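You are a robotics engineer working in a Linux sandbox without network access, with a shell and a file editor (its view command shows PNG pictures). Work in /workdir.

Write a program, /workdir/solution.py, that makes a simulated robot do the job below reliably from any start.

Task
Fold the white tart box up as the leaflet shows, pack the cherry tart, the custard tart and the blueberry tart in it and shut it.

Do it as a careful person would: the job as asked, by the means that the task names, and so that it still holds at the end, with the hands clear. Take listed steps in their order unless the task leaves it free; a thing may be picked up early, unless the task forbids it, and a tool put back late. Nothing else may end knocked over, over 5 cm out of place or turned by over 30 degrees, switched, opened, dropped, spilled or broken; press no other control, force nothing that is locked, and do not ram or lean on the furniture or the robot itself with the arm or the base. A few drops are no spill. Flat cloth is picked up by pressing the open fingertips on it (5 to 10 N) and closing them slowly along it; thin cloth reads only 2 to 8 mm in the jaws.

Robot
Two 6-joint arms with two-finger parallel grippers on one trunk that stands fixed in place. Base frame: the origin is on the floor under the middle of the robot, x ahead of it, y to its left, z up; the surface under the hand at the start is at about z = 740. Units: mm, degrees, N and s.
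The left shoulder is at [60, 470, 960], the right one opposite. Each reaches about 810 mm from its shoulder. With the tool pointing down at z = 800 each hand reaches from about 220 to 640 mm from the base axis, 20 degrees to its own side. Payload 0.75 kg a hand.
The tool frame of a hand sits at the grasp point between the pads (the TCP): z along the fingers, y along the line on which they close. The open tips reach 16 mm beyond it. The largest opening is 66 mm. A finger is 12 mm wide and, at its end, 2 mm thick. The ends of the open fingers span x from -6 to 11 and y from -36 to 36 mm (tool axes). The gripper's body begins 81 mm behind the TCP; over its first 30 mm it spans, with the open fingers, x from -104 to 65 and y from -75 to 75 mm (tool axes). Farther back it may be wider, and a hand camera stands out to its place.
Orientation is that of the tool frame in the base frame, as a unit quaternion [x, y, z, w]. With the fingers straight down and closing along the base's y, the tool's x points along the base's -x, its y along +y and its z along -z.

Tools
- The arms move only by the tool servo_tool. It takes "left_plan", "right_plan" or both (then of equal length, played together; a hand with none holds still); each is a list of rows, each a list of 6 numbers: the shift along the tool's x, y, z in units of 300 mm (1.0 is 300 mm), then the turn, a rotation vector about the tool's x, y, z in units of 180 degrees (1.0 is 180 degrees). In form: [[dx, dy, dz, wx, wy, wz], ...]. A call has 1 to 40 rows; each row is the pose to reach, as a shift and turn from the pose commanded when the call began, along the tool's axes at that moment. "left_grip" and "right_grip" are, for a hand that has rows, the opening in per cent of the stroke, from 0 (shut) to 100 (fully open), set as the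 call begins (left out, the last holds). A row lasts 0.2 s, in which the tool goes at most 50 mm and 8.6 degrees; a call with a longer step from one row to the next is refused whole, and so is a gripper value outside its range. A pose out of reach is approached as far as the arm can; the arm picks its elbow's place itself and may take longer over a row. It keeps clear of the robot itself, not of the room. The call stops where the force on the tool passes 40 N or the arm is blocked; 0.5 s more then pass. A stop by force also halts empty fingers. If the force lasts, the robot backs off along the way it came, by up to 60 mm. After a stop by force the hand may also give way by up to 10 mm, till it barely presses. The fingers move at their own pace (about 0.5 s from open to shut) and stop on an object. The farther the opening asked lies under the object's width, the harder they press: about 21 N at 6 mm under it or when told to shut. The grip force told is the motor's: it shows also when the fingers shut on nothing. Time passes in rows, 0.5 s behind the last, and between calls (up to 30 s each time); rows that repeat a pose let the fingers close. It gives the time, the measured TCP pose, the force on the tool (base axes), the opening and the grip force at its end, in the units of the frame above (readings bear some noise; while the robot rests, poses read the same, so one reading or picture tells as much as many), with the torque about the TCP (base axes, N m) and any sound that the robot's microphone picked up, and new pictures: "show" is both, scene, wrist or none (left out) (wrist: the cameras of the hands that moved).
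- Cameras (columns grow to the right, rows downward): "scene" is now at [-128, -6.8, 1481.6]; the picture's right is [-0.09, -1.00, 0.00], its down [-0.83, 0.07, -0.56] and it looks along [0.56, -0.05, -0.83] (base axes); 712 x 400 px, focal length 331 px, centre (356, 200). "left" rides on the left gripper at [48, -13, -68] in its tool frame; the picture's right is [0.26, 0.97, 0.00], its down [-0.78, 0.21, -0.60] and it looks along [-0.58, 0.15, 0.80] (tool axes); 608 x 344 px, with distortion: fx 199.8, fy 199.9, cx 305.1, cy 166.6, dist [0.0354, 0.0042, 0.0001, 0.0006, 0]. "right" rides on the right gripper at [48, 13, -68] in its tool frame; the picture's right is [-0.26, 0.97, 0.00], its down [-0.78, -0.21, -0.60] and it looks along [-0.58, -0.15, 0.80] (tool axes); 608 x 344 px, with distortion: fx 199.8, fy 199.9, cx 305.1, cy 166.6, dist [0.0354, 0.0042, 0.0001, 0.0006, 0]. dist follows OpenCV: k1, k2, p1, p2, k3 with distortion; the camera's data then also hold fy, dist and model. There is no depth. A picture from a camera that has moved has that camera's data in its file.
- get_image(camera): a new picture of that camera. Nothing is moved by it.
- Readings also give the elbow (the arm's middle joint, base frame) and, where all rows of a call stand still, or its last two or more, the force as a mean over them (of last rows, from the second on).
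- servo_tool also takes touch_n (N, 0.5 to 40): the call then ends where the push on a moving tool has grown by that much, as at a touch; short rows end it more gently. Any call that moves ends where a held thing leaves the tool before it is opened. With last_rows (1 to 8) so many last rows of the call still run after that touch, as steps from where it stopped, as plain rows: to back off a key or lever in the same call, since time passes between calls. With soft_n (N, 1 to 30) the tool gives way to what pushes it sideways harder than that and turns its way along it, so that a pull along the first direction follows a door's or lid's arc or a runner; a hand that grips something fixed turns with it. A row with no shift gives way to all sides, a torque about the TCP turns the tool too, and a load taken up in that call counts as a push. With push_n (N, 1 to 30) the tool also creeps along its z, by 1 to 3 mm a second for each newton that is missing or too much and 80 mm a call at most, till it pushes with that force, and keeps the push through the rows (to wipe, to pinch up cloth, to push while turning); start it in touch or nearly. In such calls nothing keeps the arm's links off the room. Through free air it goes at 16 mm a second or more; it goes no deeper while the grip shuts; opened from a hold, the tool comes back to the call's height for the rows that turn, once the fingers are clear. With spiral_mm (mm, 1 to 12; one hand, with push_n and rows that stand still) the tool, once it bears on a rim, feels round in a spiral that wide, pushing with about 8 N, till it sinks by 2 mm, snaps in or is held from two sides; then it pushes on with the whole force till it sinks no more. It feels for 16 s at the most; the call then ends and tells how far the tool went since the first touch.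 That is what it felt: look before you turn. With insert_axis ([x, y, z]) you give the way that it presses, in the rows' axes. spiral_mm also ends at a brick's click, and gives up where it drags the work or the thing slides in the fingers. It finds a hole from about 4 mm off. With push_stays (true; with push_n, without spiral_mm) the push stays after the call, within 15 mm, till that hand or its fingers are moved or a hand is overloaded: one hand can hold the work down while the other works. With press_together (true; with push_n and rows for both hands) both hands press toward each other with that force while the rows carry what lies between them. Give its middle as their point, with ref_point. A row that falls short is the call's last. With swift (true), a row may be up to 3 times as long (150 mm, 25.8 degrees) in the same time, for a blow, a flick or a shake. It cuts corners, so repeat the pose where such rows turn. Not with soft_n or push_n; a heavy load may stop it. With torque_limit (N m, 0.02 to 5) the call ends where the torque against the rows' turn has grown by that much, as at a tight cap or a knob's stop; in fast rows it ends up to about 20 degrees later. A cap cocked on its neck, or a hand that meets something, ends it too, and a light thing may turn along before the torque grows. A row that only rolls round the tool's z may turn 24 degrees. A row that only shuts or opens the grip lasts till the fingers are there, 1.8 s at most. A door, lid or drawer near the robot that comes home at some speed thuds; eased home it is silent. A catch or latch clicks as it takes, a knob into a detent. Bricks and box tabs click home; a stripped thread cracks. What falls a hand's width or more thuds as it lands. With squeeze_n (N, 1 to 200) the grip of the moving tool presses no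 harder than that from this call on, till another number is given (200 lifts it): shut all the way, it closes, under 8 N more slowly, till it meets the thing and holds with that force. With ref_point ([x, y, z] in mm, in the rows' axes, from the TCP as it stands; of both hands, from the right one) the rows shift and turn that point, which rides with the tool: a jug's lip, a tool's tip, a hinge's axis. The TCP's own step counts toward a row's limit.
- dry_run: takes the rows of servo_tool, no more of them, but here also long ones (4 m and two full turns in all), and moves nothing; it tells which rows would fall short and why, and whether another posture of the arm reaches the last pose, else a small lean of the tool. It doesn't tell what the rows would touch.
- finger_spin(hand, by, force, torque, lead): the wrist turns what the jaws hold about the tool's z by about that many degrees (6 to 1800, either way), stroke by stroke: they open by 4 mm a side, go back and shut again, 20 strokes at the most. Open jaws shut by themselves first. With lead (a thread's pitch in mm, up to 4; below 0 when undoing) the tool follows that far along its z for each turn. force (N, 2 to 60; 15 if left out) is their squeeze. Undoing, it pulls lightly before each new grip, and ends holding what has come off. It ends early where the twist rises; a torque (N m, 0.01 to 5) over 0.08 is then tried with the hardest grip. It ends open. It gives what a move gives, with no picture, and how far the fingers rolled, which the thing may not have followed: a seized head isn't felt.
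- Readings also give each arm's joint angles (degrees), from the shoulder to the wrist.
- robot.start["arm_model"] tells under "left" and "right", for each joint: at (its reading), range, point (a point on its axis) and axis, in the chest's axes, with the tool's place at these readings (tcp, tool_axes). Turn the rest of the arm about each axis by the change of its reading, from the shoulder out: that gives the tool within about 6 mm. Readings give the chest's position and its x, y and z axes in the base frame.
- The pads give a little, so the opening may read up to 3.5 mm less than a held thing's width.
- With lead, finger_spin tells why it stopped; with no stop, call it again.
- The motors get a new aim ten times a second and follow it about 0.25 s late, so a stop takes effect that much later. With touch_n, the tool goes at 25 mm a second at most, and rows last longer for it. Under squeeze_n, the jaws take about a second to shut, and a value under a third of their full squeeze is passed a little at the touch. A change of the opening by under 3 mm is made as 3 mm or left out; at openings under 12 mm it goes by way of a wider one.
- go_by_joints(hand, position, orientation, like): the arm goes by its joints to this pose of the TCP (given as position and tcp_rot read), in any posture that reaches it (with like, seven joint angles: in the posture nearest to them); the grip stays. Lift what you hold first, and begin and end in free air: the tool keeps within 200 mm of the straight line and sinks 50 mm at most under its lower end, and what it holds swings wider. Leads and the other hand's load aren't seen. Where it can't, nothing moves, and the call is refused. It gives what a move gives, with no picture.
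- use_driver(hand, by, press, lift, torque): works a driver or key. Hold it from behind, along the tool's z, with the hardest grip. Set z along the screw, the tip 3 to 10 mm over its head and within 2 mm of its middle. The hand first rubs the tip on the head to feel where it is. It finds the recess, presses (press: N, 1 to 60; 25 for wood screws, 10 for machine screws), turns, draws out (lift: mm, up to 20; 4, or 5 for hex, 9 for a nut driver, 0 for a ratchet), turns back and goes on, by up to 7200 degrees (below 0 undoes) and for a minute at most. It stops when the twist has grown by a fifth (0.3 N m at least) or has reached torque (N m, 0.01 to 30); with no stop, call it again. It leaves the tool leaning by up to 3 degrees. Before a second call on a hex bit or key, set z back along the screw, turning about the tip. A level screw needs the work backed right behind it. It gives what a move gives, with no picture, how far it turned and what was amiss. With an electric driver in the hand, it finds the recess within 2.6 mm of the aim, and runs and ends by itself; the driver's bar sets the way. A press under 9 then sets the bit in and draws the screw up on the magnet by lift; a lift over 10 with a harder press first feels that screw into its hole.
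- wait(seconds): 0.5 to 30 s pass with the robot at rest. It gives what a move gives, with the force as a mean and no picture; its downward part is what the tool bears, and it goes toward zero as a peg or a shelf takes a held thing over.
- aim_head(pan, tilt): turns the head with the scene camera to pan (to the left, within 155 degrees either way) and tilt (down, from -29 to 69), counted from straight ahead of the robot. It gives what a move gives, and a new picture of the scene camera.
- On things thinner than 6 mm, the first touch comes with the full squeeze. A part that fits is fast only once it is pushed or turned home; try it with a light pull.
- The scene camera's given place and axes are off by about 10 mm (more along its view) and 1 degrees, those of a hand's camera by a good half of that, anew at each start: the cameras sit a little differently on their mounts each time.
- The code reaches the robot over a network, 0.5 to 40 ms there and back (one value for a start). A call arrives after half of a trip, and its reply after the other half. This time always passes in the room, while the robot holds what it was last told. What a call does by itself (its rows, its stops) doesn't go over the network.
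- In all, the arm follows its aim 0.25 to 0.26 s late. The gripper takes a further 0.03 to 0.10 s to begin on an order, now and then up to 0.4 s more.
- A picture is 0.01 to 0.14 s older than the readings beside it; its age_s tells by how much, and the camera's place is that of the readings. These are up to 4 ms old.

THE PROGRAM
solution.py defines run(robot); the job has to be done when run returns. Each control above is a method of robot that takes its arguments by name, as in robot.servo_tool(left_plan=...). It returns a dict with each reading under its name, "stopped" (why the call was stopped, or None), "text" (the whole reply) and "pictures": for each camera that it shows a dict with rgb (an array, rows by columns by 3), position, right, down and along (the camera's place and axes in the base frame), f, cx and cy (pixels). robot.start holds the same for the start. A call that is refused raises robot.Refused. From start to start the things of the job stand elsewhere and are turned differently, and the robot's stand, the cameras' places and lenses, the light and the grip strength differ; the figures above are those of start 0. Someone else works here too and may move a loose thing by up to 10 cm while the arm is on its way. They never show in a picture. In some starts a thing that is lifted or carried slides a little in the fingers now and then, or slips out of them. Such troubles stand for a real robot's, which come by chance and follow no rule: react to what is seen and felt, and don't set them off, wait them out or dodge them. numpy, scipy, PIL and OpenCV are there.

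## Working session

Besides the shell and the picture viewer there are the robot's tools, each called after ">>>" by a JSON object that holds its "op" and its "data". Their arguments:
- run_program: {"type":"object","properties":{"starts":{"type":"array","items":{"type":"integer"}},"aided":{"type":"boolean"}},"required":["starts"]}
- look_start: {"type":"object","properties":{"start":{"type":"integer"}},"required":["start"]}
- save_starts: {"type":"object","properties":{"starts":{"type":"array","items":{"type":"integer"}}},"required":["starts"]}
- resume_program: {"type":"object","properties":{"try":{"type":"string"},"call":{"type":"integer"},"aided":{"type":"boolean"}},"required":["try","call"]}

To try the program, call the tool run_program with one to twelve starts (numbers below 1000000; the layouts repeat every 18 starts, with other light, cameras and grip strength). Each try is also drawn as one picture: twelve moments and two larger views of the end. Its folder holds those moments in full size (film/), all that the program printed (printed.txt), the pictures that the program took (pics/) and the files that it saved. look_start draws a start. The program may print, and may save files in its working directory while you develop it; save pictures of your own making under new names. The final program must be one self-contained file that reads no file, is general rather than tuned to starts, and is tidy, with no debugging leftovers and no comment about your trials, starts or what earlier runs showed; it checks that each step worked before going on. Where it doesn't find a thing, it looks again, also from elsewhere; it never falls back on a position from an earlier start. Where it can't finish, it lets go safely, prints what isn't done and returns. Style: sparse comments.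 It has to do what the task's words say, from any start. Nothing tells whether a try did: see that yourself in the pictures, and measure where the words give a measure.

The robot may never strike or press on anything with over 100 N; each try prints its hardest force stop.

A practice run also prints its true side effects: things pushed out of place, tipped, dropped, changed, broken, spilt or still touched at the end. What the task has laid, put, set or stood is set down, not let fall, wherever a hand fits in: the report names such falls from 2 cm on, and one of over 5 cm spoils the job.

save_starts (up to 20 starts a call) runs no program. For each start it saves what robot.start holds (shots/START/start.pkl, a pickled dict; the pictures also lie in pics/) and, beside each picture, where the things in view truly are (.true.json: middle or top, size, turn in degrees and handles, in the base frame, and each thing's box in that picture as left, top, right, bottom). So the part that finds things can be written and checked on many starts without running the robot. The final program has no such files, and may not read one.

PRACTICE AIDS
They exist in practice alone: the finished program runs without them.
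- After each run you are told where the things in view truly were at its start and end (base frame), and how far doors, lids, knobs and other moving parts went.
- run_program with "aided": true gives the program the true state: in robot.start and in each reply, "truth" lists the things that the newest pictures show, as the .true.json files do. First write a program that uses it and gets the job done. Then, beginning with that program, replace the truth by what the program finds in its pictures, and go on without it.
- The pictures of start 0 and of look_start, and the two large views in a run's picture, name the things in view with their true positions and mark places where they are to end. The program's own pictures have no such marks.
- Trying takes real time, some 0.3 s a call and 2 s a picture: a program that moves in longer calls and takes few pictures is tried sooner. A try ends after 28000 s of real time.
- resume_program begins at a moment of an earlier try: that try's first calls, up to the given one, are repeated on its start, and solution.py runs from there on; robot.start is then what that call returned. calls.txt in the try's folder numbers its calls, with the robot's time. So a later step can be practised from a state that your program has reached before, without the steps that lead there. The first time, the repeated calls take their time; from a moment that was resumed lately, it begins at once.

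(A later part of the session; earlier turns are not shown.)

```bash
cd /workdir; cat work/lib1.py
```

```text
import numpy as np, cv2, pickle
from scipy.spatial.transform import Rotation as Rot
np.set_printoptions(precision=1, suppress=True, linewidth=200)
rad, deg = np.radians, np.degrees
SIGN={'left':-1,'right':1}
QMIN=rad([-175,-104,2,-175,-105,-175]); QMAX=rad([175,70,178,175,126,175])
TIP=np.array([2.5,0,15.5])
def unit(v):
    v=np.asarray(v,float); return v/np.linalg.norm(v)
def rx(a): c,s=np.cos(a),np.sin(a); return np.array([[1,0,0],[0,c,-s],[0,s,c]])
def ry(a): c,s=np.cos(a),np.sin(a); return np.array([[c,0,s],[0,1,0],[-s,0,c]])
def rz(a): c,s=np.cos(a),np.sin(a); return np.array([[c,-s,0],[s,c,0],[0,0,1]])
def pose(R=np.eye(3),p=(0,0,0)):
    T=np.eye(4); T[:3,:3]=R; T[:3,3]=p; return T
def inv(T): return pose(T[:3,:3].T,-T[:3,:3].T@T[:3,3])
def tf(T,P): return np.asarray(P,float)@T[:3,:3].T+T[:3,3]
def rotv(v): return Rot.from_rotvec(v).as_matrix()
def logr(R): return Rot.from_matrix(R).as_rotvec()
def about(p,axis,a):
    R=rotv(unit(axis)*rad(a)); return pose(R,np.asarray(p,float)-R@p)
def shift(*d): return pose(p=d)
def frame(z, y):
    z=unit(z); y=np.array(y,float); y=unit(y-z*(y@z))
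    return np.c_[np.cross(y,z),y,z]
def place(R,p,at=TIP): return pose(R,np.asarray(p,float)-R@np.asarray(at,float))
def blend(A,B,t,at=TIP):
    R=A[:3,:3]@rotv(logr(A[:3,:3].T@B[:3,:3])*t); return place(R,tf(A,at)*(1-t)+tf(B,at)*t,at)
def shoulder(h): return np.array([60,-470.*SIGN[h],960])
def fk(h,q,full=False):
    s=SIGN[h]; p0=shoulder(h)
    R1=rz(s*q[0]); R2=R1@ry(q[1]); p1=p0+R2@[59.55,0,300]
    R3=R2@ry(q[2]); p2=p1+R3[:,2]*300
    R4=R3@rz(s*q[3]); R5=R4@ry(q[4]); R6=R5@rz(s*q[5])
    T=pose(R6,p2+R6[:,2]*199.8)
    if full: return T,np.array([p0,p0,p1,p2,p2,p2]),np.array([[0,0,s],R1[:,1],R2[:,1],s*R3[:,2],R4[:,1],s*R5[:,2]])
    return T
def ik(h,T,flip=1):
    s=SIGN[h]; w=T[:3,3]-T[:3,2]*199.8-shoulder(h)
    a=np.arctan2(w[1],w[0]); r=np.hypot(w[0],w[1]); d=np.hypot(r,w[2]); L=np.hypot(59.55,300); o=np.arctan2(59.55,300)
    c=(d*d-L*L-9e4)/(2*L*300)
    if abs(c)>1: return None
    e=np.arccos(c); b=np.arctan2(r,w[2])-np.arctan2(300*np.sin(e),L+300*c)
    q2=b-o; q3=e+o
    M=(rz(a)@ry(q2+q3)).T@T[:3,:3]
    q5=flip*np.arccos(np.clip(M[2,2],-1,1)); q4=np.arctan2(flip*M[1,2],flip*M[0,2]); q6=np.arctan2(flip*M[2,1],-flip*M[2,0])
    return np.array([s*a,q2,q3,s*q4,q5,s*q6])
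def margin(h,T,flip=1):
    q=ik(h,T,flip)
    return -99 if q is None else deg(min((q-QMIN).min(),(QMAX-q).min()))
def tcp(r,h): return pose(Rot.from_quat(r[h+'_tcp_rot']).as_matrix(),r[h+'_position'])
def grav(h,q):
    T,P,A=fk(h,q,True); pts=[(P[0]+P[2])/2,(P[2]+P[3])/2,tf(T,[-8,0,-130])]
    return np.array([sum(m*A[j]@np.cross(p-P[j],[0,0,-9.81]) for p,m,f in zip(pts,[.8,.8,.9],[1,2,5]) if j<=f)/1000 for j in range(6)])
STIFF=np.array([.75,3.5,3.6,.8,1.9,.2])
def notes(r): return [l[:150] for l in r['text'].split('\n') if not l.startswith(('stops so','clock','left_','right_','chest','head','left joints','right joints'))]
CAL8={'left':([0.92,1.39,-0.8,-3.39,0.55,-0.51],[-2.41,0.33,0.6,-0.31,0.16,0.21],[0,-0.07,-0.03,0.22,0.05,0.32]),
      'right':([-1.31,1.1,-1.33,2.53,1.46,-1.46],[-3.43,4.5,3.38,0.02,-0.72,-0.36],[0,-0.06,0.19,-0.44,0.33,0.22])}
B8=pose(rz(np.arctan2(-506,-33)),[397,5.1,740])
class Arm:
    def __init__(s,h,cal):
        s.h=h; s.off=rad(cal[0]); s.sag=rad(cal[2]); s.mount=pose(rotv(rad(cal[1][3:])),cal[1][:3])
        # lag = const + a*G - side*(f + b*|G|)
        s.x=np.c_[np.zeros(6),[0,.05,0,0,0,0],[.15,.5,.45,.15,.4,.25],[0,.04,.04,0,0,0]]
        s.P=np.array([np.diag(np.array(v)**2) for v in ([.05,0,.1,0],[.2,.05,.2,.03],[.2,.08,.2,.05],[.1,.3,.1,0],[.1,.3,.2,0],[.1,0,.1,0])])
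        s.side=np.zeros(6); s.data=[]; s.load=np.zeros(6)
    def read(s,r):
        q=rad(np.delete(r[s.h+'_joint angles'],2)); T=tcp(r,s.h)
        for _ in range(2):
            F,P,A=fk(s.h,q,True); J=np.r_[np.cross(A,F[:3,3]-P).T,A.T*100]
            q=q+np.linalg.solve(J.T@J+np.eye(6)*100,J.T@np.r_[T[:3,3]-F[:3,3],100*logr(T[:3,:3]@F[:3,:3].T)])
        s.q=q; s.T=fk(s.h,q+s.err(q)); s.width=r[s.h+'_gripper_width']; s.force=np.array(r.get(s.h+'_mean force',r[s.h+'_force']))
    def err(s,q): return s.off+s.sag*grav(s.h,q)
    def solve(s,T):
        q=ik(s.h,T); 
        if q is None: raise RuntimeError('unreachable')
        return q-s.err(q)
    def basis(s,q,side):
        G=grav(s.h,q); return np.c_[np.ones(6),G,-side,-side*abs(G)]
    def lag(s,q,side): return rad((s.basis(q,side)*s.x).sum(1))
    def give(s,q,load):
        F,P,A=fk(s.h,q,True)
        return rad((np.cross(A,F[:3,3]-P)@load[:3]+A@(F[:3,:3]@np.cross(load[3:],F[:3,:3].T@load[:3])))/1000/STIFF)
    def learn(s,qc,sure):
        H=s.basis(s.q,s.side); y=deg(s.q-qc); s.data.append((s.q,s.side.copy(),y,sure))
        for j in np.flatnonzero(sure):
            K=s.P[j]@H[j]/(H[j]@s.P[j]@H[j]+.01); s.x[j]+=K*(y[j]-H[j]@s.x[j]); s.P[j]-=np.outer(K,H[j]@s.P[j]); s.P[j][0,0]+=.0005; s.P[j][2,2]+=.0005
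class Bot:
    def __init__(s, robot, cal=CAL8):
        s.r=robot; s.log=[]; s.arm={h:Arm(h,cal[h]) for h in SIGN}; s.take(robot.start)
    def take(s,r):
        s.last=r; s.log.append(r)
        for a in s.arm.values(): a.read(r)
        r['true']={h:a.T for h,a in s.arm.items()}; r['cmd']={h:getattr(a,'cmd',None) for h,a in s.arm.items()}; r['q']={h:a.q for h,a in s.arm.items()}; r['goal']={h:getattr(a,'goal',None) for h,a in s.arm.items()}; r['side']={h:a.side.copy() for h,a in s.arm.items()}
        return r
    def jump(s,h,T):
        a=s.arm[h]; q=a.solve(T); C=fk(h,q)
        a.cmd=C; s.take(s.r.go_by_joints(hand=h,position=list(C[:3,3]),orientation=list(Rot.from_matrix(C[:3,:3]).as_quat()),like=list(np.insert(deg(q),2,0))))
        a.cmd=C; a.goal=T
    def move(s,paths,step=25,astep=6,hold=0,free=True,grip={},load={},rows_min=1,**kw):
        """paths: hand -> list of true poses (equal lengths)"""
        hs=list(paths); cur={h:s.arm[h].goal for h in hs}; dense={h:[] for h in hs}
        for k in range(len(paths[hs[0]])):
            n=rows_min
            for h in hs:
                A,Bb=cur[h],paths[h][k]
                n=max(n,np.ceil(np.linalg.norm(tf(A,TIP)-tf(Bb,TIP))/step-1e-6),np.ceil(deg(np.linalg.norm(logr(A[:3,:3].T@Bb[:3,:3])))/astep-1e-6))
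            for h in hs:
                dense[h]+=[blend(cur[h],paths[h][k],(i+1)/n) for i in range(int(n))]; cur[h]=paths[h][k]
        cmds={}; sure={}
        for h in hs:
            a=s.arm[h]; q0=a.q if free else a.solve(a.goal); cmds[h]=[]; run=np.zeros(6)
            l0=a.load; a.load=np.array(load.get(h,l0),float); loaded=a.load[:3].any() or l0[:3].any()
            if loaded: q0=a.solve(a.goal); free=False
            for i,T in enumerate(dense[h]):
                q=a.solve(T); d=q-q0; a.side=np.clip(a.side*(.5 if a.load[:3].any() else 1)+d/rad(.1 if loaded else .05),-1,1); run=np.where(run*d>0,run+d,d); q0=q
                t=(i+1)/len(dense[h]); cmds[h].append(fk(h,q-a.lag(q,a.side)+a.give(q,l0)*(1-t)+a.give(q,a.load)*t))
            sure[h]=abs(run)>rad(.6); a.goal=dense[h][-1]
        rows={h:[] for h in hs}; cur={h:s.arm[h].cmd for h in hs}
        for k in range(len(cmds[hs[0]])):
            n=max(max(np.linalg.norm(cur[h][:3,3]-cmds[h][k][:3,3])/48,deg(np.linalg.norm(logr(cur[h][:3,:3].T@cmds[h][k][:3,:3])))/8.3) for h in hs); n=int(n)+1
            for h in hs:
                rows[h]+=[blend(cur[h],cmds[h][k],(i+1)/n,(0,0,0)) for i in range(n)]; cur[h]=cmds[h][k]
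        for h in hs: rows[h]+=[rows[h][-1]]*hold
        N=len(rows[hs[0]])
        for i in range(0,N,40):
            args=dict(kw) if i+40>=N else {k:v for k,v in kw.items() if k!='show'}
            for h in hs:
                a=s.arm[h]; D=[inv(a.cmd)@C for C in rows[h][i:i+40]]
                args[h+'_plan']=[list(d[:3,3]/300)+list(logr(d[:3,:3])/np.pi) for d in D]; a.cmd=rows[h][i:i+40][-1]
                if h in grip: args[h+'_grip']=float(np.clip(grip[h]/.66,0,100))
            r=s.take(s.r.servo_tool(**args))
            if notes(r): print('  NOTE',notes(r))
            if r['stopped'] or 'out of reach' in r['text']:
                print('STOPPED',r['stopped'])
                for h in hs: s.arm[h].cmd=tcp(r,h); s.arm[h].goal=s.arm[h].T; s.arm[h].load=np.zeros(6)
                return r
        if free:
            for h in hs: s.arm[h].learn(ik(h,s.arm[h].cmd),sure[h])
        return r
    def go(s,h,*Ts,grip=None,load=None,at=TIP,**kw): return s.move({h:list(Ts)},grip={} if grip is None else {h:grip},load={} if load is None else {h:np.r_[load,at]},**kw)
    def settle(s,h,tol=.8,n=3):
        a=s.arm[h]
        for _ in range(n):
            if np.linalg.norm(tf(a.T,TIP)-tf(a.goal,TIP))<tol: break
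            s.go(h,a.goal)
    def miss(s,h): a=s.arm[h]; return tf(a.T,TIP)-tf(a.goal,TIP)
    def snap(s,tag,cams=('left',)):
        th={}
        for c in cams:
            r=s.r.get_image(camera=c); s.last.setdefault('pictures',{}); s.last['pictures']={**s.last['pictures'],c:r['pictures'][c]}
            for t in r.get('truth',[]): th[t['name']]=t
        s.last['tag']=tag; s.last['th']=th
        b=th.get('white tart box',{})
        ab=lambda n:''.join(w[0] for w in n.split()[3:]).replace('lid','')
        print('#',len(s.log)-1,tag,b.get('centre'),b.get('yaw'),b.get('tilt'),' '.join('%s=%.1f'%(ab(n),t['now']) for n,t in sorted(th.items()) if 'now' in t and abs(t['now'])>.15))
        return th
    def save(s): pickle.dump(s.log,open('log.pkl','wb'))
def look_from(h,cam,target,up=(0,0,1)):
    """tool pose with camera at cam, target in the clear part of the picture"""
    v=unit([-.36,.1*-SIGN[h],.93]); d=unit(np.subtract(target,cam))
    R=frame(d,np.cross(d,-np.array(up,float)))@frame(v,np.cross(v,[1,0,0])).T
    return place(R,cam,[48,13*SIGN[h],-68])
def run(robot):
    b=Bot(robot)
    try: exp(b)
    finally: b.save()
def tilt(az,el,y):
    """tool pointing along azimuth az (box frame), el below the horizontal"""
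    return frame([np.cos(rad(az))*np.cos(rad(el)),np.sin(rad(az))*np.cos(rad(el)),-np.sin(rad(el))],y)
def touch(b,h,at,step=1.,n=14):
    a=b.arm[h]; f0=a.force[2]; z0=tf(a.T,at)[2]
    for i in range(n):
        b.go(h,shift(0,0,-step)@a.goal,free=False); z=tf(a.T,at)[2]
        if z0-z<.35*step and a.force[2]-f0>1.5 and z<745: break
        z0=z
    return z
def raw(b,h,d,n,**kw):
    a=b.arm[h]; dl=a.cmd[:3,:3].T@np.asarray(d,float)
    a.cmd=shift(*d)@a.cmd; r=b.take(b.r.servo_tool(**{h+'_plan':[list(dl*k/n/300)+[0,0,0] for k in range(1,n+1)]},**kw))
    if notes(r): print('  NOTE',notes(r))
def resync(b,h):
    a=b.arm[h]; a.goal=a.T
LAY={0:(405,266,-23),1:(388,39,-96),2:(395,27,-72),3:(462,34,-107),4:(437,5,-99),5:(316,259,-57),6:(398,47,-78),7:(409,273,-46),8:(397,5,-94),9:(331,216,-38),10:(427,34,-89),11:(302,188,-26),12:(417,-8,-92),13:(418,60,-65),14:(446,53,-118),15:(419,229,-46),16:(363,350,-20),17:(316,114,-61)}
```

```bash
cd /workdir; cat work/vis1.py work/e1.py
```

```text
from scipy.optimize import least_squares
from scipy.ndimage import map_coordinates
HALF=[(200,0),(200,27),(203,30),(203,61),(200,64),(200,78.6),(145.7,81.3),(145.7,125.3),(125.5,135.1),(86.3,135.1),(86.3,137.2),(-86.3,137.2),(-86.3,135.1),(-125.5,135.1),(-145.7,125.3),(-145.7,80),(-148.5,80),(-150,87),(-158,99.5),(-174,112),(-197.5,124.7),(-286.5,124.7),(-304,80),(-311,80),(-311,75),(-356,63.5),(-356,0)]
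def outline():
    half=np.array(HALF,float); return np.vstack([half[1:-1],(half*[1,-1])[-2:0:-1]])
def campose(p): 
    u,_,vt=np.linalg.svd(np.c_[p['right'],p['down'],p['along']]); return pose(u@vt,p['position'])
def proj(p,C,P):
    Q=tf(inv(C),P); z=np.maximum(Q[...,2],1e-3); x,y=Q[...,0]/z,Q[...,1]/z
    if 'dist' in p:
        k1,k2,p1,p2,k3=p['dist']; r2=np.minimum(x*x+y*y,25); d=1+r2*(k1+r2*(k2+r2*k3))
        x,y=x*d+2*p1*x*y+p2*(r2+2*x*x),y*d+p1*(r2+2*y*y)+2*p2*x*y
    return np.stack([p['f']*x+p['cx'],p.get('fy',p['f'])*y+p['cy']],-1)-0.5
def samples(poly,ds=4,z=2.8):
    P=[];D=[]
    for a,b in zip(poly,np.roll(poly,-1,0)):
        L=np.linalg.norm(b-a); n=int(L/ds)
        for t in (np.arange(n)+.5)/max(n,1): P.append([*(a+(b-a)*t),z]); D.append([*((b-a)/L),0])
    return np.array(P),np.array(D)
def flatfit(p,C,B,reach=(16,8,4,2)):
    rgb=cv2.GaussianBlur(p['rgb'].astype(np.float32),(0,0),.7)
    ch=rgb[...,0]; blue=(rgb[...,2]-rgb[...,0])/(rgb.sum(2)+10)
    P,D=samples(outline()); N=np.cross(D,[0,0,1])
    for R in reach:
        V=inv(B)@C
        u=proj(p,V,P); t=proj(p,V,P+D*.5)-u; t/=np.linalg.norm(t,axis=1)[:,None]+1e-9; n=t[:,::-1]*[1,-1]
        n*=np.sign(((proj(p,V,P+N*.5)-u)*n).sum(1))[:,None]
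        s=np.arange(-R-2,R+2.01,.5); g=u[:,None]+n[:,None]*s[None,:,None]
        get=lambda im,o=1:map_coordinates(im,[g[...,1],g[...,0]],order=o,mode='constant',cval=0)
        v=get(ch); bl=get(blue)
        gr=(v[:,2:-6]-v[:,6:-2])*((bl[:,8:]>.08)&(bl[:,:-8]<.06)&(v[:,:-8]>90))
        k=gr.argmax(1); i=np.arange(len(k)); good=(gr[i,k]>12)&(k>0)&(k<gr.shape[1]-1)&(tf(inv(V),P)[:,2]>20)
        k=np.clip(k,1,gr.shape[1]-2); a,b,c=gr[i,k-1],gr[i,k],gr[i,k+1]
        off=s[4:-4][k]+.25*(a-c)/np.minimum(a-2*b+c,-1e-6)
        q=(u+n*off[:,None])[good]; nn=n[good]; PP=P[good]
        if good.sum()<10: return B,0,9
        d=lambda x:pose(rz(x[2]/100),[x[0],x[1],0])
        f=lambda x:np.r_[((proj(p,V,tf(d(x),PP))-q)*nn).sum(1),x*.02]
        x=least_squares(f,np.zeros(3),loss='cauchy',f_scale=max(.5,R/5)).x
        e=f(x)[:-3]; B=B@d(x)
    return B,good.sum(),np.median(abs(e))
def handcam(r,h,p,mount): return r['true'][h]@inv(tcp(r,h))@campose(p)@mount
def refit(b,h,B,tag='fit'):
    b.snap(tag,(h,)); p=b.last['pictures'][h]
    B,n,e=flatfit(p,handcam(b.last,h,p,b.arm[h].mount),B); print('  fit',B[:2,3],'%.1f'%deg(np.arctan2(B[1,0],B[0,0])),n,'%.2f'%e); return B
def pinch(b,h,B,e,az,W,sq,share,top=40,lean=0,flip=1):
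    a=b.arm[h]
    def E(): return B@pose(rz(rad(az-90)),[e[0],e[1],0])
    # E: y outward, origin on the edge
    R0=ry(rad(lean))@frame([0,0,-1],[0,-flip,0]); I=lambda w:TIP+[0,flip*w/2,0]; O=lambda w:TIP-[0,flip*w/2,0]
    def G(phi,w,z=3): return E()@place(rx(rad(phi))@R0,[0,-62,z],I(w))
    def rep(t): 0 and print(' ',t,tf(inv(E())@a.T,I(a.width)),tf(inv(E())@a.T,O(a.width)),'phi %.2f'%roll(),a.force,b.last[h+'_wrist_torque'],a.width,b.last[h+'_finger_force'])
    def roll(): return -flip*deg(np.arcsin(a.T[2,1]))
    b.go(h,shift(0,0,50)@a.goal,G(-2.6,66,60),G(-2.6,66,30),grip=66); b.settle(h); B=refit(b,h,B)
    b.go(h,G(-3,66,6),step=8); b.settle(h)
    b.go(h,G(-3,66,1),load=[0,0,-14],rows_min=4); rep('press'); p0=roll()
    p=tf(a.T,I(66))
    def Q(phi,w): return place(E()[:3,:3]@rx(rad(phi))@R0,p,I(w))
    b.go(h,Q(p0,66),load=[0,0,-20],at=I(66*share),rows_min=3); rep('inner')
    b.go(h,Q(p0,61),grip=0,squeeze_n=sq,hold=2); rep('squeeze')
    w=a.width
    for phi in (4,12,25,top):
        b.go(h,Q(phi,w),astep=3,load=[0,0,-20],at=I(w)); rep('phi'); b.snap('phi%d'%phi,(h,))
        if a.width<w-6: break
    w=a.width
    b.go(h,shift(0,0,3)@a.goal,load=[0,0,0],rows_min=2); b.go(h,G(phi,66,15),G(phi,66,30),G(0,66,60),grip=66); b.snap('rest',(h,))
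    return B
def exp(b):
    B=B8
    D=frame([0,0,-1],[0,1,0])
    b.jump('left',pose(D,[330,200,930])); b.jump('right',pose(D,[330,-250,930]))
    B=pinch(b,'left',B,(-20,-137.2),-90,53,7,.7)
    h='left'; a=b.arm[h]; B=refit(b,h,B)
    H=B@place(tilt(0,60,[0,1,0]),[-55,15,3])
    b.jump(h,shift(0,0,80)@H); b.go(h,shift(0,0,5)@H); b.settle(h); b.go(h,H,load=[0,0,-15],rows_min=4); print(a.force)
    h='right'; a=b.arm[h]
    def W(Y,z): return B@place(rx(rad(6))@frame([0,0,-1],[0,-1,0]),[60,Y,z],TIP+[0,33,0])
    def P(th,R): return W(-84-R*np.cos(rad(th))-2*np.sin(rad(th)),1.5+R*np.sin(rad(th))-2*np.cos(rad(th)))
    b.jump(h,W(-142,110)); b.go(h,W(-142,50),grip=66); B=refit(b,h,B)
    b.go(h,W(-142,5)); b.settle(h)
    b.go(h,W(-131,5),W(-112,22),W(-90,36),step=5); b.snap('90',(h,'left'))
    for th,t in ((110,0),(110,0),(110,0),(110,10),(110,30),(110,90),(135,0),(135,30)):
        b.go(h,*[P(t,42) for t in range(90,th+1,5)],step=8); b.snap('push%d'%th,(h,))
        for k in range(0,t,30): b.r.wait(seconds=min(t,30))
        if t: b.snap('held %d'%t,(h,))
        b.go(h,*[P(t,42) for t in range(th,89,-10)],W(-118,36),step=8); b.snap('back',(h,))
    b.r.wait(seconds=30); b.snap('later',(h,))
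```

```bash
cd /workdir; ls runs runs/* | head -60; ls start0/pics pics | head -40; cat work/show.py work/zoom.py work/map.py; cat work/t2.py work/t3.py
```

```text
runs:
002_start1
003_start4
004_start9
005_start8
006_start8
007_start8
008_start8
009_start8
010_start8
011_start8
012_start8
013_start8
014_start8
015_start8
016_start8
017_start8
018_start8
019_start8
020_start8

runs/002_start1:
pics

runs/003_start4:
calls.txt
film
film.png
pics
printed.txt
solution.py

runs/004_start9:
calls.txt
film
film.png
pics
printed.txt
solution.py

runs/005_start8:
calls.txt
film
film.png
log.pkl
pics
printed.txt
solution.py

runs/006_start8:
calls.txt
film
film.png
log.pkl
pics
printed.txt
solution.py

runs/007_start8:
calls.txt
pics:

start0/pics:
000_left.json
000_left.png
000_right.json
000_right.png
000_scene.json
000_scene.png
import sys,pickle,cv2,numpy as np,glob
d=sorted(glob.glob('runs/*'))[-1] if sys.argv[1]=='-' else sys.argv[1]
L=pickle.load(open(d+'/log.pkl','rb')); cams=sys.argv[2].split(','); sc=float(sys.argv[3]) if len(sys.argv)>3 else .66
sel=[int(a) for a in sys.argv[4].split(',')] if len(sys.argv)>4 else None
ims=[]
for i,r in enumerate(L):
    if 'tag' not in r or (sel and i not in sel): continue
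    for c in cams:
        p=r.get('pictures',{}).get(c)
        if p is None: continue
        im=p['rgb'][:,:,::-1]
        if c!='scene' and p['down'][2]>0: im=im[::-1,::-1]
        if c=='scene': im=im[90:290,130:484]
        im=cv2.resize(np.ascontiguousarray(im),(int(608*sc),int(344*sc)),interpolation=cv2.INTER_AREA if c!='scene' else cv2.INTER_CUBIC)
        cv2.putText(im,f"{i} {r['tag']}",(5,16),0,.5,(0,0,255),2); ims.append(im)
n=max(1,int(1250/(608*sc))); ims+=[ims[0]*0]*(-len(ims)%n)
cv2.imwrite('work/a.png',np.vstack([np.hstack(ims[j:j+n]) for j in range(0,len(ims),n)]))
import sys,pickle,cv2,numpy as np,glob
d=sorted(glob.glob('runs/*'))[-1] if sys.argv[1]=='-' else sys.argv[1]
L=pickle.load(open(d+'/log.pkl','rb')); c=sys.argv[2]; x0,y0,x1,y1=map(int,sys.argv[3].split(',')); sc=float(sys.argv[4])
ims=[cv2.resize(L[int(i)]['pictures'][c]['rgb'][y0:y1,x0:x1,::-1],None,fx=sc,fy=sc,interpolation=cv2.INTER_CUBIC) for i in sys.argv[5].split(',')]
n=max(1,int(1250/ims[0].shape[1])); ims+=[ims[0]*0]*(-len(ims)%n)
cv2.imwrite('work/a.png',np.vstack([np.hstack(ims[j:j+n]) for j in range(0,len(ims),n)]))
import pickle,json,glob,sys,numpy as np,cv2
exec(open('work/lib1.py').read()); exec(open('work/vis1.py').read())
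S=.28; ims=[]
xs=np.arange(1000,-50,-1/S); ys=np.arange(800,-650,-1/S)
G=np.stack([*np.meshgrid(xs,ys,indexing='ij'),np.full((len(xs),len(ys)),740.)],-1)
px=lambda p:(int((800-p[1])*S),int((1000-p[0])*S))
for k in map(int,sys.argv[1:]):
    st=pickle.load(open(f'shots/{k}/start.pkl','rb')); p=st['pictures']['scene']
    u=proj(p,campose(p),G).astype(np.float32)
    im=cv2.remap(p['rgb'][:,:,::-1],u[...,0],u[...,1],cv2.INTER_LINEAR)
    T={t['name']:t for f in glob.glob(f'shots/{k}/pics/*.true.json') for t in (lambda j:j if isinstance(j,list) else j.get('things'))(json.load(open(f)))}
    L=LAY[k%18]
    for n,t in T.items():
        if n.endswith('tart'): cv2.circle(im,px(t['centre']),int(27*S),(255,0,255),1)
    B=pose(rz(rad(L[2])),[L[0],L[1],740]); o=tf(B,np.c_[outline(),np.zeros(len(outline()))])
    cv2.polylines(im,[np.array([px(q) for q in o])],True,(0,0,255),1)
    for h in SIGN: cv2.circle(im,px(shoulder(h)),int(600*S),(0,255,0),1); cv2.circle(im,px(shoulder(h)),int(730*S),(0,255,255),1)
    cv2.line(im,px((185,605)),px((185,-605)),(255,255,255),1); cv2.putText(im,str(k),(5,20),0,.7,(0,0,255),2)
    ims.append(im)
ims+=[ims[0]*0]*(-len(ims)%3)
cv2.imwrite('work/a.png',np.vstack([np.hstack(ims[j:j+3]) for j in range(0,len(ims),3)]))
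import sys; sys.path.insert(0,'work')
from vis0 import *
from scipy.sparse import lil_matrix
L=pickle.load(open('runs/005_start8/log.pkl','rb'))
a=np.arctan2(-170-336,385-418); B=pose(rz(a),[397,5.1,740])
fm={}
for h in SIGN:
    ims=np.array([r['pictures'][h]['rgb'].max(2) for r in L[1:] if h in r.get('pictures',{})])
    fm[h]=cv2.dilate((np.percentile(ims,85,axis=0)<85).astype(np.uint8),np.ones((7,7)))>0
out=pickle.load(open('work/fit5.pkl','rb'))
# segments (x0,y0,x1,y1,kind) kind e: edge with outside on right; v: valley; fixed flag
S=[[200,0,200,26,'e'],[202.5,30,202.5,58,'e'],[200,64,200,80,'e'],[199,81,146,81,'e'],[144,86,144,124,'e'],[143,125,126,135,'e'],[123,135,88,135,'e'],[84,137,0,137,'e'],[0,137,-84,137,'e'],
[-88,135,-123,135,'e'],[-126,135,-143,125,'e'],[-144,124,-144,88,'e'],[-149,83,-160,98,'e'],[-161,99,-175,110,'e'],[-176,111,-192,119,'e'],[-198,121,-282,121,'e'],[-286,119,-303,84,'e'],[-313,72,-351,60,'e'],[-353,56,-353,0,'e'],
[88,85,141,85,'v'],[-90,85,-141,85,'v'],[82,29,82,63,'v'],[-80,84,80,84,'c'],[89.1,0,89.1,25,'c'],[-89,0,-89,78,'c'],[-142,0,-142,76,'c'],[-310.4,0,-310.4,70,'c'],[-160,79.4,-300,79.4,'c'],[85.7,90,85.7,132,'c'],[-85.7,90,-85.7,132,'c']]
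G=np.array([s[:4] for s in S],float); K=[s[4] for s in S]
Cs=[o[2] for o in out]
Nn=np.c_[G[:,3]-G[:,1],G[:,0]-G[:,2]]; Nn/=np.linalg.norm(Nn,axis=1)[:,None]
def pts(G,k,t,sg):
    P=G[k,:2]*(1-t[:,None])+G[k,2:]*t[:,None]; P[:,1]*=sg; return tf(B,np.c_[P,np.full(len(P),2.6)])
kk=[];tt=[]
for k,g in enumerate(G):
    n=int(np.hypot(*(g[2:]-g[:2]))/3); kk+=[k]*n; tt+=list((np.arange(n)+.5)/n)
kk=np.array(kk*2);tt=np.array(tt*2);sg=np.repeat([1,-1],len(kk)//2); kind=np.array(K)[kk]
for R in (14,10,6,4,3,2,2):
    obs=[]
    for (i,h,_,_,_),C in zip(out,Cs):
        p=L[i]['pictures'][h]; rgb=cv2.GaussianBlur(p['rgb'].astype(np.float32),(0,0),.7); blue=(rgb[...,2]-rgb[...,0])/(rgb.sum(2)+10)
        P=pts(G,kk,tt,sg); u=proj(p,C,P); t=proj(p,C,pts(G,kk,tt+.01,sg))-u; t/=np.linalg.norm(t,axis=1)[:,None]+1e-9; n=t[:,::-1]*[1,-1]
        uo=proj(p,C,pts(G+np.c_[Nn,Nn],kk,tt,sg))-u; pxmm=(uo*n).sum(1); n*=np.sign(pxmm)[:,None]; pxmm=abs(pxmm)
        s=np.arange(-R-8,R+8.01,.5); g=u[:,None]+n[:,None]*s[None,:,None]
        get=lambda im:map_coordinates(im,[g[...,1],g[...,0]],order=1,mode='constant',cval=0)
        v=get(rgb[...,0]); bl=get(blue); ok=get((~fm[h]).astype(np.float32))>.99
        sh=lambda a,d:a[:,16+d:a.shape[1]-16+d]
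        ge=(sh(v,-2)-sh(v,2))*(sh(ok,-4)&sh(ok,4)&(sh(bl,4)>.06)&(sh(bl,-4)<.06))/12
        from scipy.ndimage import gaussian_filter1d as gf
        v2=gf(v,3,axis=1); okk=sh(ok,-16)&sh(ok,16)&(sh(bl,16)<.04)&(sh(bl,-16)<.04)
        gv=(np.minimum(sh(v2,-12),sh(v2,12))-sh(v2,0))*okk
        gr=np.where((kind=='e')[:,None],ge,np.where((kind=='v')[:,None],gv/15,gv/3*(R<7)))
        k=gr.argmax(1); ii=np.arange(len(k)); good=(gr[ii,k]>1)&(k>0)&(k<gr.shape[1]-1)&(tf(inv(C),P)[:,2]>20)&(pxmm>.25)
        k=np.clip(k,1,gr.shape[1]-2); a_,b,c=gr[ii,k-1],gr[ii,k],gr[ii,k+1]
        off=s[16:-16][k]+.25*(a_-c)/np.minimum(a_-2*b+c,-1e-6)
        obs.append((p,good,(u+n*off[:,None])[good],n[good]))
    free=np.array([k!='c' for k in K])*1.
    def geo(x): d=x[:2*len(G)].reshape(-1,2)*free[:,None]; return G+np.c_[Nn*d[:,:1],Nn*d[:,1:]]
    def f(x):
        G2=geo(x); e=[x[:2*len(G)]*.02]
        for j,(p,good,q,n) in enumerate(obs):
            y=x[2*len(G)+6*j:][:6]
            e.append(((proj(p,Cs[j]@delta(y),pts(G2,kk[good],tt[good],sg[good]))-q)*n).sum(1)*np.where(kind[good]=='c',.5,1)); e.append(y[:3]*.05)
        return np.concatenate(e)
    nx=2*len(G)+6*len(obs); x=np.zeros(nx)
    for it in range(4):
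        e=f(x); st=np.r_[np.full(2*len(G),1e-3),np.tile([1e-3]*3+[1e-5]*3,len(obs))]
        J=np.array([(f(x+np.eye(nx)[j]*st[j])-e)/st[j] for j in range(nx)]).T
        w=1/(1+(e/max(.4,R/5))**2); x-=np.linalg.solve(J.T@(J*w[:,None]),J.T@(w*e))
    G=geo(x); Cs=[C@delta(x[2*len(G)+6*j:][:6]) for j,C in enumerate(Cs)]
    print(R,len(e),np.median(abs(f(x))))
for g,k in zip(G,K): print(k,g,end=';')
acc=0;W=0
out=[(i,h,C,o[1].sum(),0) for (i,h,_,_,_),C,o in zip(out,Cs,obs)]
pickle.dump(out,open('work/fit5b.pkl','wb'))
for i,h,C,_,_ in out:
    im,w=rectify(L[i]['pictures'][h],C,B,fm[h]); acc=acc+im*w[...,None]; W=W+w
im=(acc/(W[...,None]+1e-20)).clip(0,255).astype(np.uint8)[:,:,::-1].copy()
for g in G: cv2.polylines(im,[np.round(((g.reshape(2,2)*[1,-1]+[370,150])*2.5)*16).astype(np.int32)],False,(0,0,255),1,cv2.LINE_AA,4)
cv2.imwrite('work/a.png',im)
import sys; sys.path.insert(0,'work')
from vis0 import *
L=pickle.load(open('runs/005_start8/log.pkl','rb'))
out=pickle.load(open('work/fit5b.pkl','rb'))
np.set_printoptions(precision=2)
for h in SIGN:
    D=[]
    for i,hh,C,n,_ in out:
        if hh!=h: continue
        r=L[i]; T=tcp(r,h); q=ik(h,T); M=inv(T)@campose(r['pictures'][h]); qp=joints(L[i-1],h)
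        D.append((i,q,M,C,np.sign(q-qp),n))
    print(h,D[0][2][:3])
    def grav(q):
        T,P,A=fk(h,q,True); pts=[(P[0]+P[2])/2,(P[2]+P[3])/2,tf(T,[-8,0,-130])]; m=[.8,.8,.9]
        first=[1,2,5]
        return np.array([sum(mm*A[j]@np.cross(p-P[j],[0,0,-9.81]) for p,mm,f in zip(pts,m,first) if j<=f)/1000 for j in range(6)])
    for mode in ('off','off+grav','off+grav+back'):
        def f(x,raw=False):
            e=[]
            for i,q,M,C,sg,n in D:
                dq=x[:6]+('grav' in mode)*x[12:18]*grav(q)+('back' in mode)*x[18:24]*sg
                Tm=fk(h,q+np.radians(dq)); Cm=Tm@M@delta(np.r_[x[6:9],np.radians(x[9:12])])
                Mi=inv(M@delta(np.r_[x[6:9],np.radians(x[9:12])])); Tt=C@Mi
                e.append(np.r_[Tt[:3,3]-Tm[:3,3],3*np.degrees(Rot.from_matrix(C[:3,:3]@Cm[:3,:3].T).as_rotvec())])
            if raw: return np.array(e)
            return np.r_[np.ravel(e),x[:6]/4,x[6:9]/4,x[9:12]/.6,x[12:18]/2,x[18:24]/2]
        x=least_squares(f,np.zeros(24),loss='soft_l1').x
        print(mode,x.reshape(4,6)); e=f(x,True); print(' rms',np.sqrt((e**2).mean(0))/[1,1,1,3,3,3],'med',np.median(abs(e),0)/[1,1,1,3,3,3])
    print(np.c_[[d[0] for d in D],e/[1,1,1,3,3,3],[d[5] for d in D]])
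```

View /workdir/start0/pics/000_scene.png

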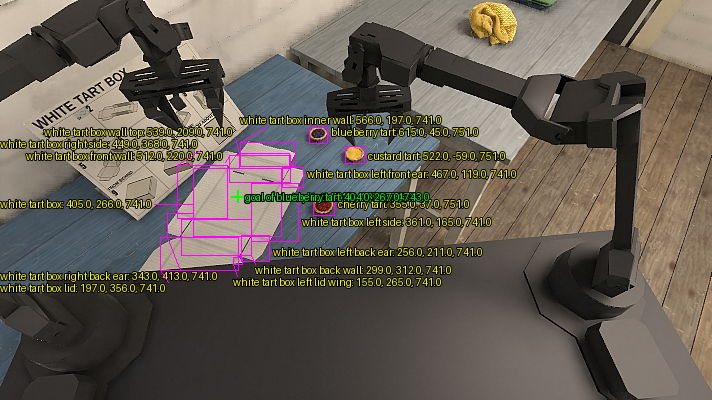

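```bash
cd /workdir; python3 - <<'E'
import pickle,cv2,numpy as np
L=pickle.load(open('runs/020_start8/log.pkl','rb'))
for r in L[::-1]:
    if 'th' in r and r['th']:
        for n,t in list(r['th'].items())[:4]: print(t)
        break
print(L[-1].keys())
print(len(L), L[-1]['clock'])
ims=[]
for k in range(18):
    st=pickle.load(open(f'shots/{k}/start.pkl','rb')); im=st['pictures']['scene']['rgb'][:,:,::-1]
    ims.append(cv2.resize(im,(356,200),interpolation=cv2.INTER_AREA))
ims+=[ims[0]*0]*2
cv2.imwrite('work/a.png',np.vstack([np.hstack(ims[j:j+4]) for j in range(0,20,4)]))
E
cat shots/8/pics/000_scene.true.json | head -c 2500
```

```text
{'name': 'white tart box', 'centre': [401.0, 4.0, 741.0], 'size': [168.0, 178.0, 3.0], 'yaw': -3.0, 'tilt': 0, 'foot_top_z': [740.0, 743.0]}
{'name': 'cherry tart', 'centre': [278.0, -252.0, 751.0], 'size': [53.0, 53.0, 22.0], 'yaw': 103.0, 'tilt': 0, 'foot_top_z': [740.0, 763.0]}
{'name': 'white tart box inside', 'top': [401.0, 5.0, 743.0], 'size': [141.0, 141.0], 'yaw': -3.0}
{'name': 'custard tart', 'centre': [487.0, -296.0, 751.0], 'size': [53.0, 53.0, 22.0], 'yaw': 114.0, 'tilt': 0, 'foot_top_z': [740.0, 763.0]}
dict_keys(['stopped', 'text', 'clock', 'left_position', 'left_tcp_rot', 'left_force', 'left_wrist_torque', 'left_gripper_width', 'left_finger_force', 'left_joint angles', 'left_elbow', 'right_position', 'right_tcp_rot', 'right_force', 'right_wrist_torque', 'right_gripper_width', 'right_finger_force', 'right_joint angles', 'right_elbow', "right joints allow a turn about the tool's z of", 'chest position', 'chest axes', 'head pan, tilt', 'truth', 'pictures', 'true', 'cmd', 'q', 'goal', 'side', 'tag', 'th'])
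44 241.2
{"time_s": 0.0, "things": [{"name": "white tart box", "centre": [397.0, 5.0, 741.0], "size": [168.0, 178.0, 3.0], "yaw": -4.0, "tilt": 0, "foot_top_z": [740.0, 743.0], "box": [263, 222, 334, 285]}, {"name": "cherry tart", "centre": [278.0, -252.0, 751.0], "size": [53.0, 53.0, 22.0], "yaw": 103.0, "tilt": 0, "foot_top_z": [740.0, 763.0], "box": [391, 254, 412, 274]}, {"name": "white tart box inside", "top": [397.0, 6.0, 743.0], "size": [141.0, 141.0], "yaw": -4.0}, {"name": "custard tart", "centre": [487.0, -296.0, 751.0], "size": [53.0, 53.0, 22.0], "yaw": 114.0, "tilt": 0, "foot_top_z": [740.0, 763.0], "box": [382, 195, 399, 211]}, {"name": "blueberry tart", "centre": [589.0, -265.0, 751.0], "size": [53.0, 53.0, 22.0], "yaw": 117.0, "tilt": 0, "foot_top_z": [740.0, 763.0], "box": [362, 175, 379, 190]}, {"name": "white tart box left side", "centre": [286.0, 12.0, 741.0], "moves": "turns", "axis": [0.07, 1.0, 0.0], "pivot": [313.0, 10.0, 741.0], "now": -0.0, "shut_open": [90.0, 0.0], "box": [265, 273, 336, 305]}, {"name": "white tart box left back ear", "centre": [294.0, 127.0, 741.0], "handles": [[306.0, 148.0, 741.0]], "moves": "turns", "axis": [1.0, -0.07, 0.0], "pivot": [291.0, 97.0, 741.0], "now": 0.0, "shut_open": [90.0, 0.0], "box": [240, 286, 265, 307]}, {"name": "white tart box left front ear", "centre": [279.0, -103.0, 741.0], "handles": [[288.0, -126.0, 741.0]], "moves": "turns", "axis": [-1.0, 0.07, 0.0], "pivot": [280.0, -74.0, 741.0], "now": -0.0, "shut_open": [90.0, 0.0], "box": [333, 270, 358, 291]}, {"name": "white tart box back wall", "centre": [404.0, 120.0, 741.0], "moves": "turns", "axis": [1.0, -0.07, 0.0], "pivot": [402.0, 93.0, 741.0], "now": -0.0, "shut_open": [90.0, 0.0], "box": [242, 232, 264, 289]}, {"name": "white tart box inner wall",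 "centre": [385.0, -170.0, 741.0], "handles": [[384.0, -188.0, 741.0]], "moves": "turns", "axis": [-1.0, 0.07, 0.0], "pivot": [387.0, -144.0, 741.0], "now": -0.0, "shut_open": [90.0, 0.0], "box": [345, 218, 375, 268]}, {"name": "white tart box front wall", "centre": [389.0, -111.0, 741.0], "moves": "turns", "axis": [-1.0, 0.07, 0.0], "pivot": [391.0, -84.0, 741.0], "now": -0.0, "shut_open": [90.0, 0.0], "box": [325, 219, 354, 273]}, {"name": "white tart box wall top", "centre": [387.0, -141.0, 741.0], "moves": "turns", "axis": [-1.0, 0.07, 0.0], "pivot": [387.0, -137.0, 741.0], "now": -0.0, "shut_open": [90.0, 0.0], "box": [343, 220, 356, 268]}, {"name": "white tart box left lid wing", "centre": [3
```

View /workdir/work/a.png

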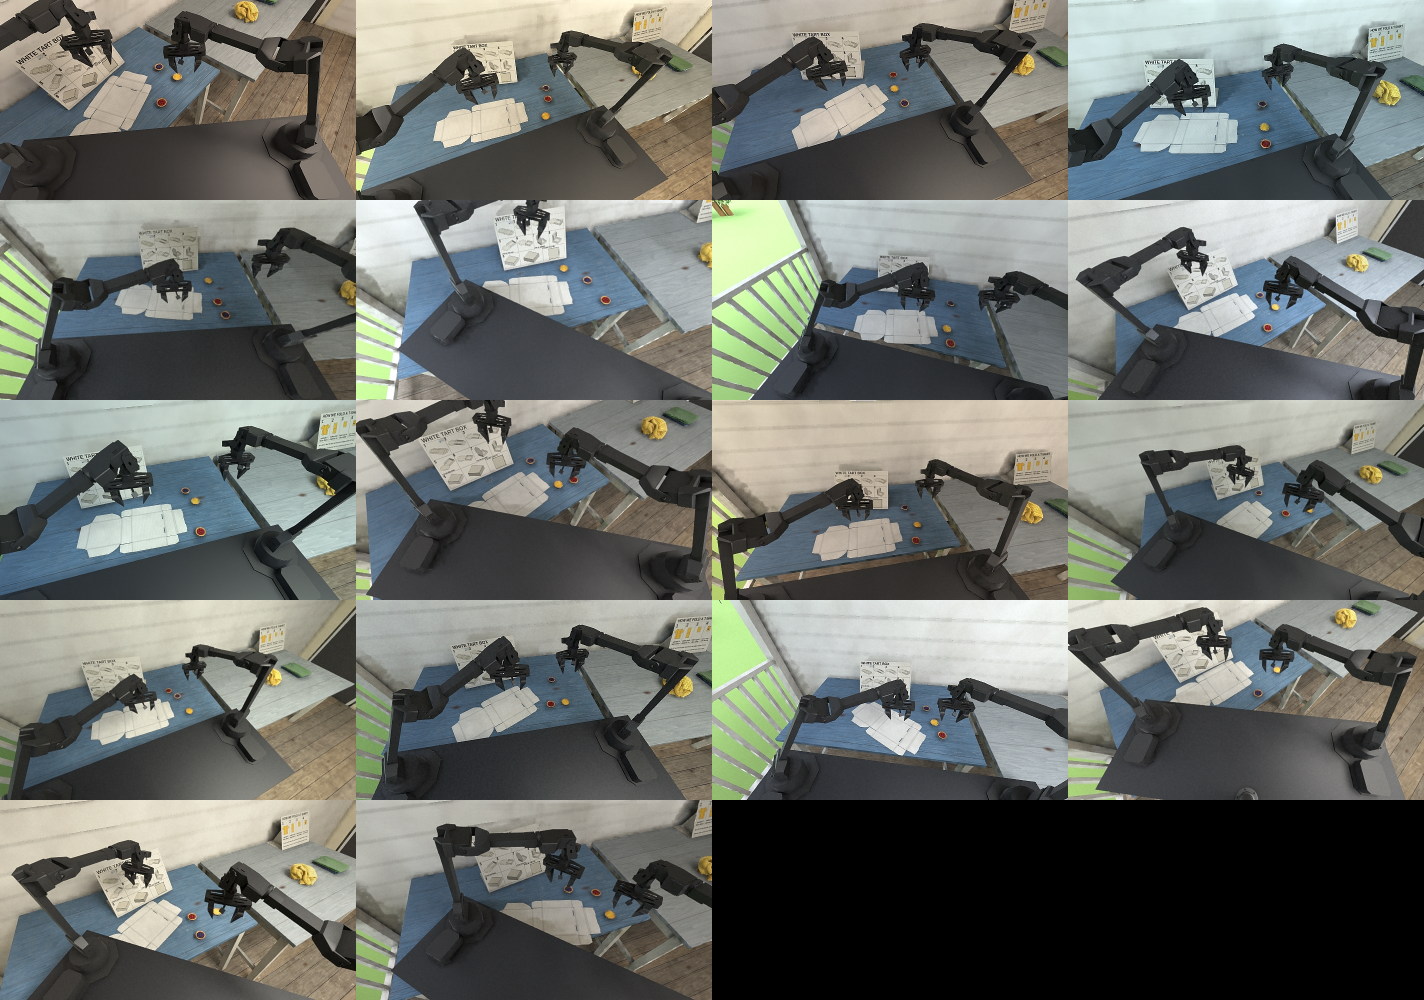

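```bash
cd /workdir; sed -i 's|    for h in SIGN: cv2.circle(im,px(shoulder(h)),int(600|    B=pose(rz(rad(-75)),[430,40,740]); o=tf(B,np.c_[outline(),np.zeros(len(outline()))]); cv2.polylines(im,[np.array([px(q) for q in o])],True,(0,255,255),1)\n&|; s|; cv2.circle(im,px(shoulder(h)),int(730\*S),(0,255,255),1)||' work/map.py; python3 work/map.py 0 5 7 9 11 15 16 17 13 2 14 3
```

```text
(no output)
```

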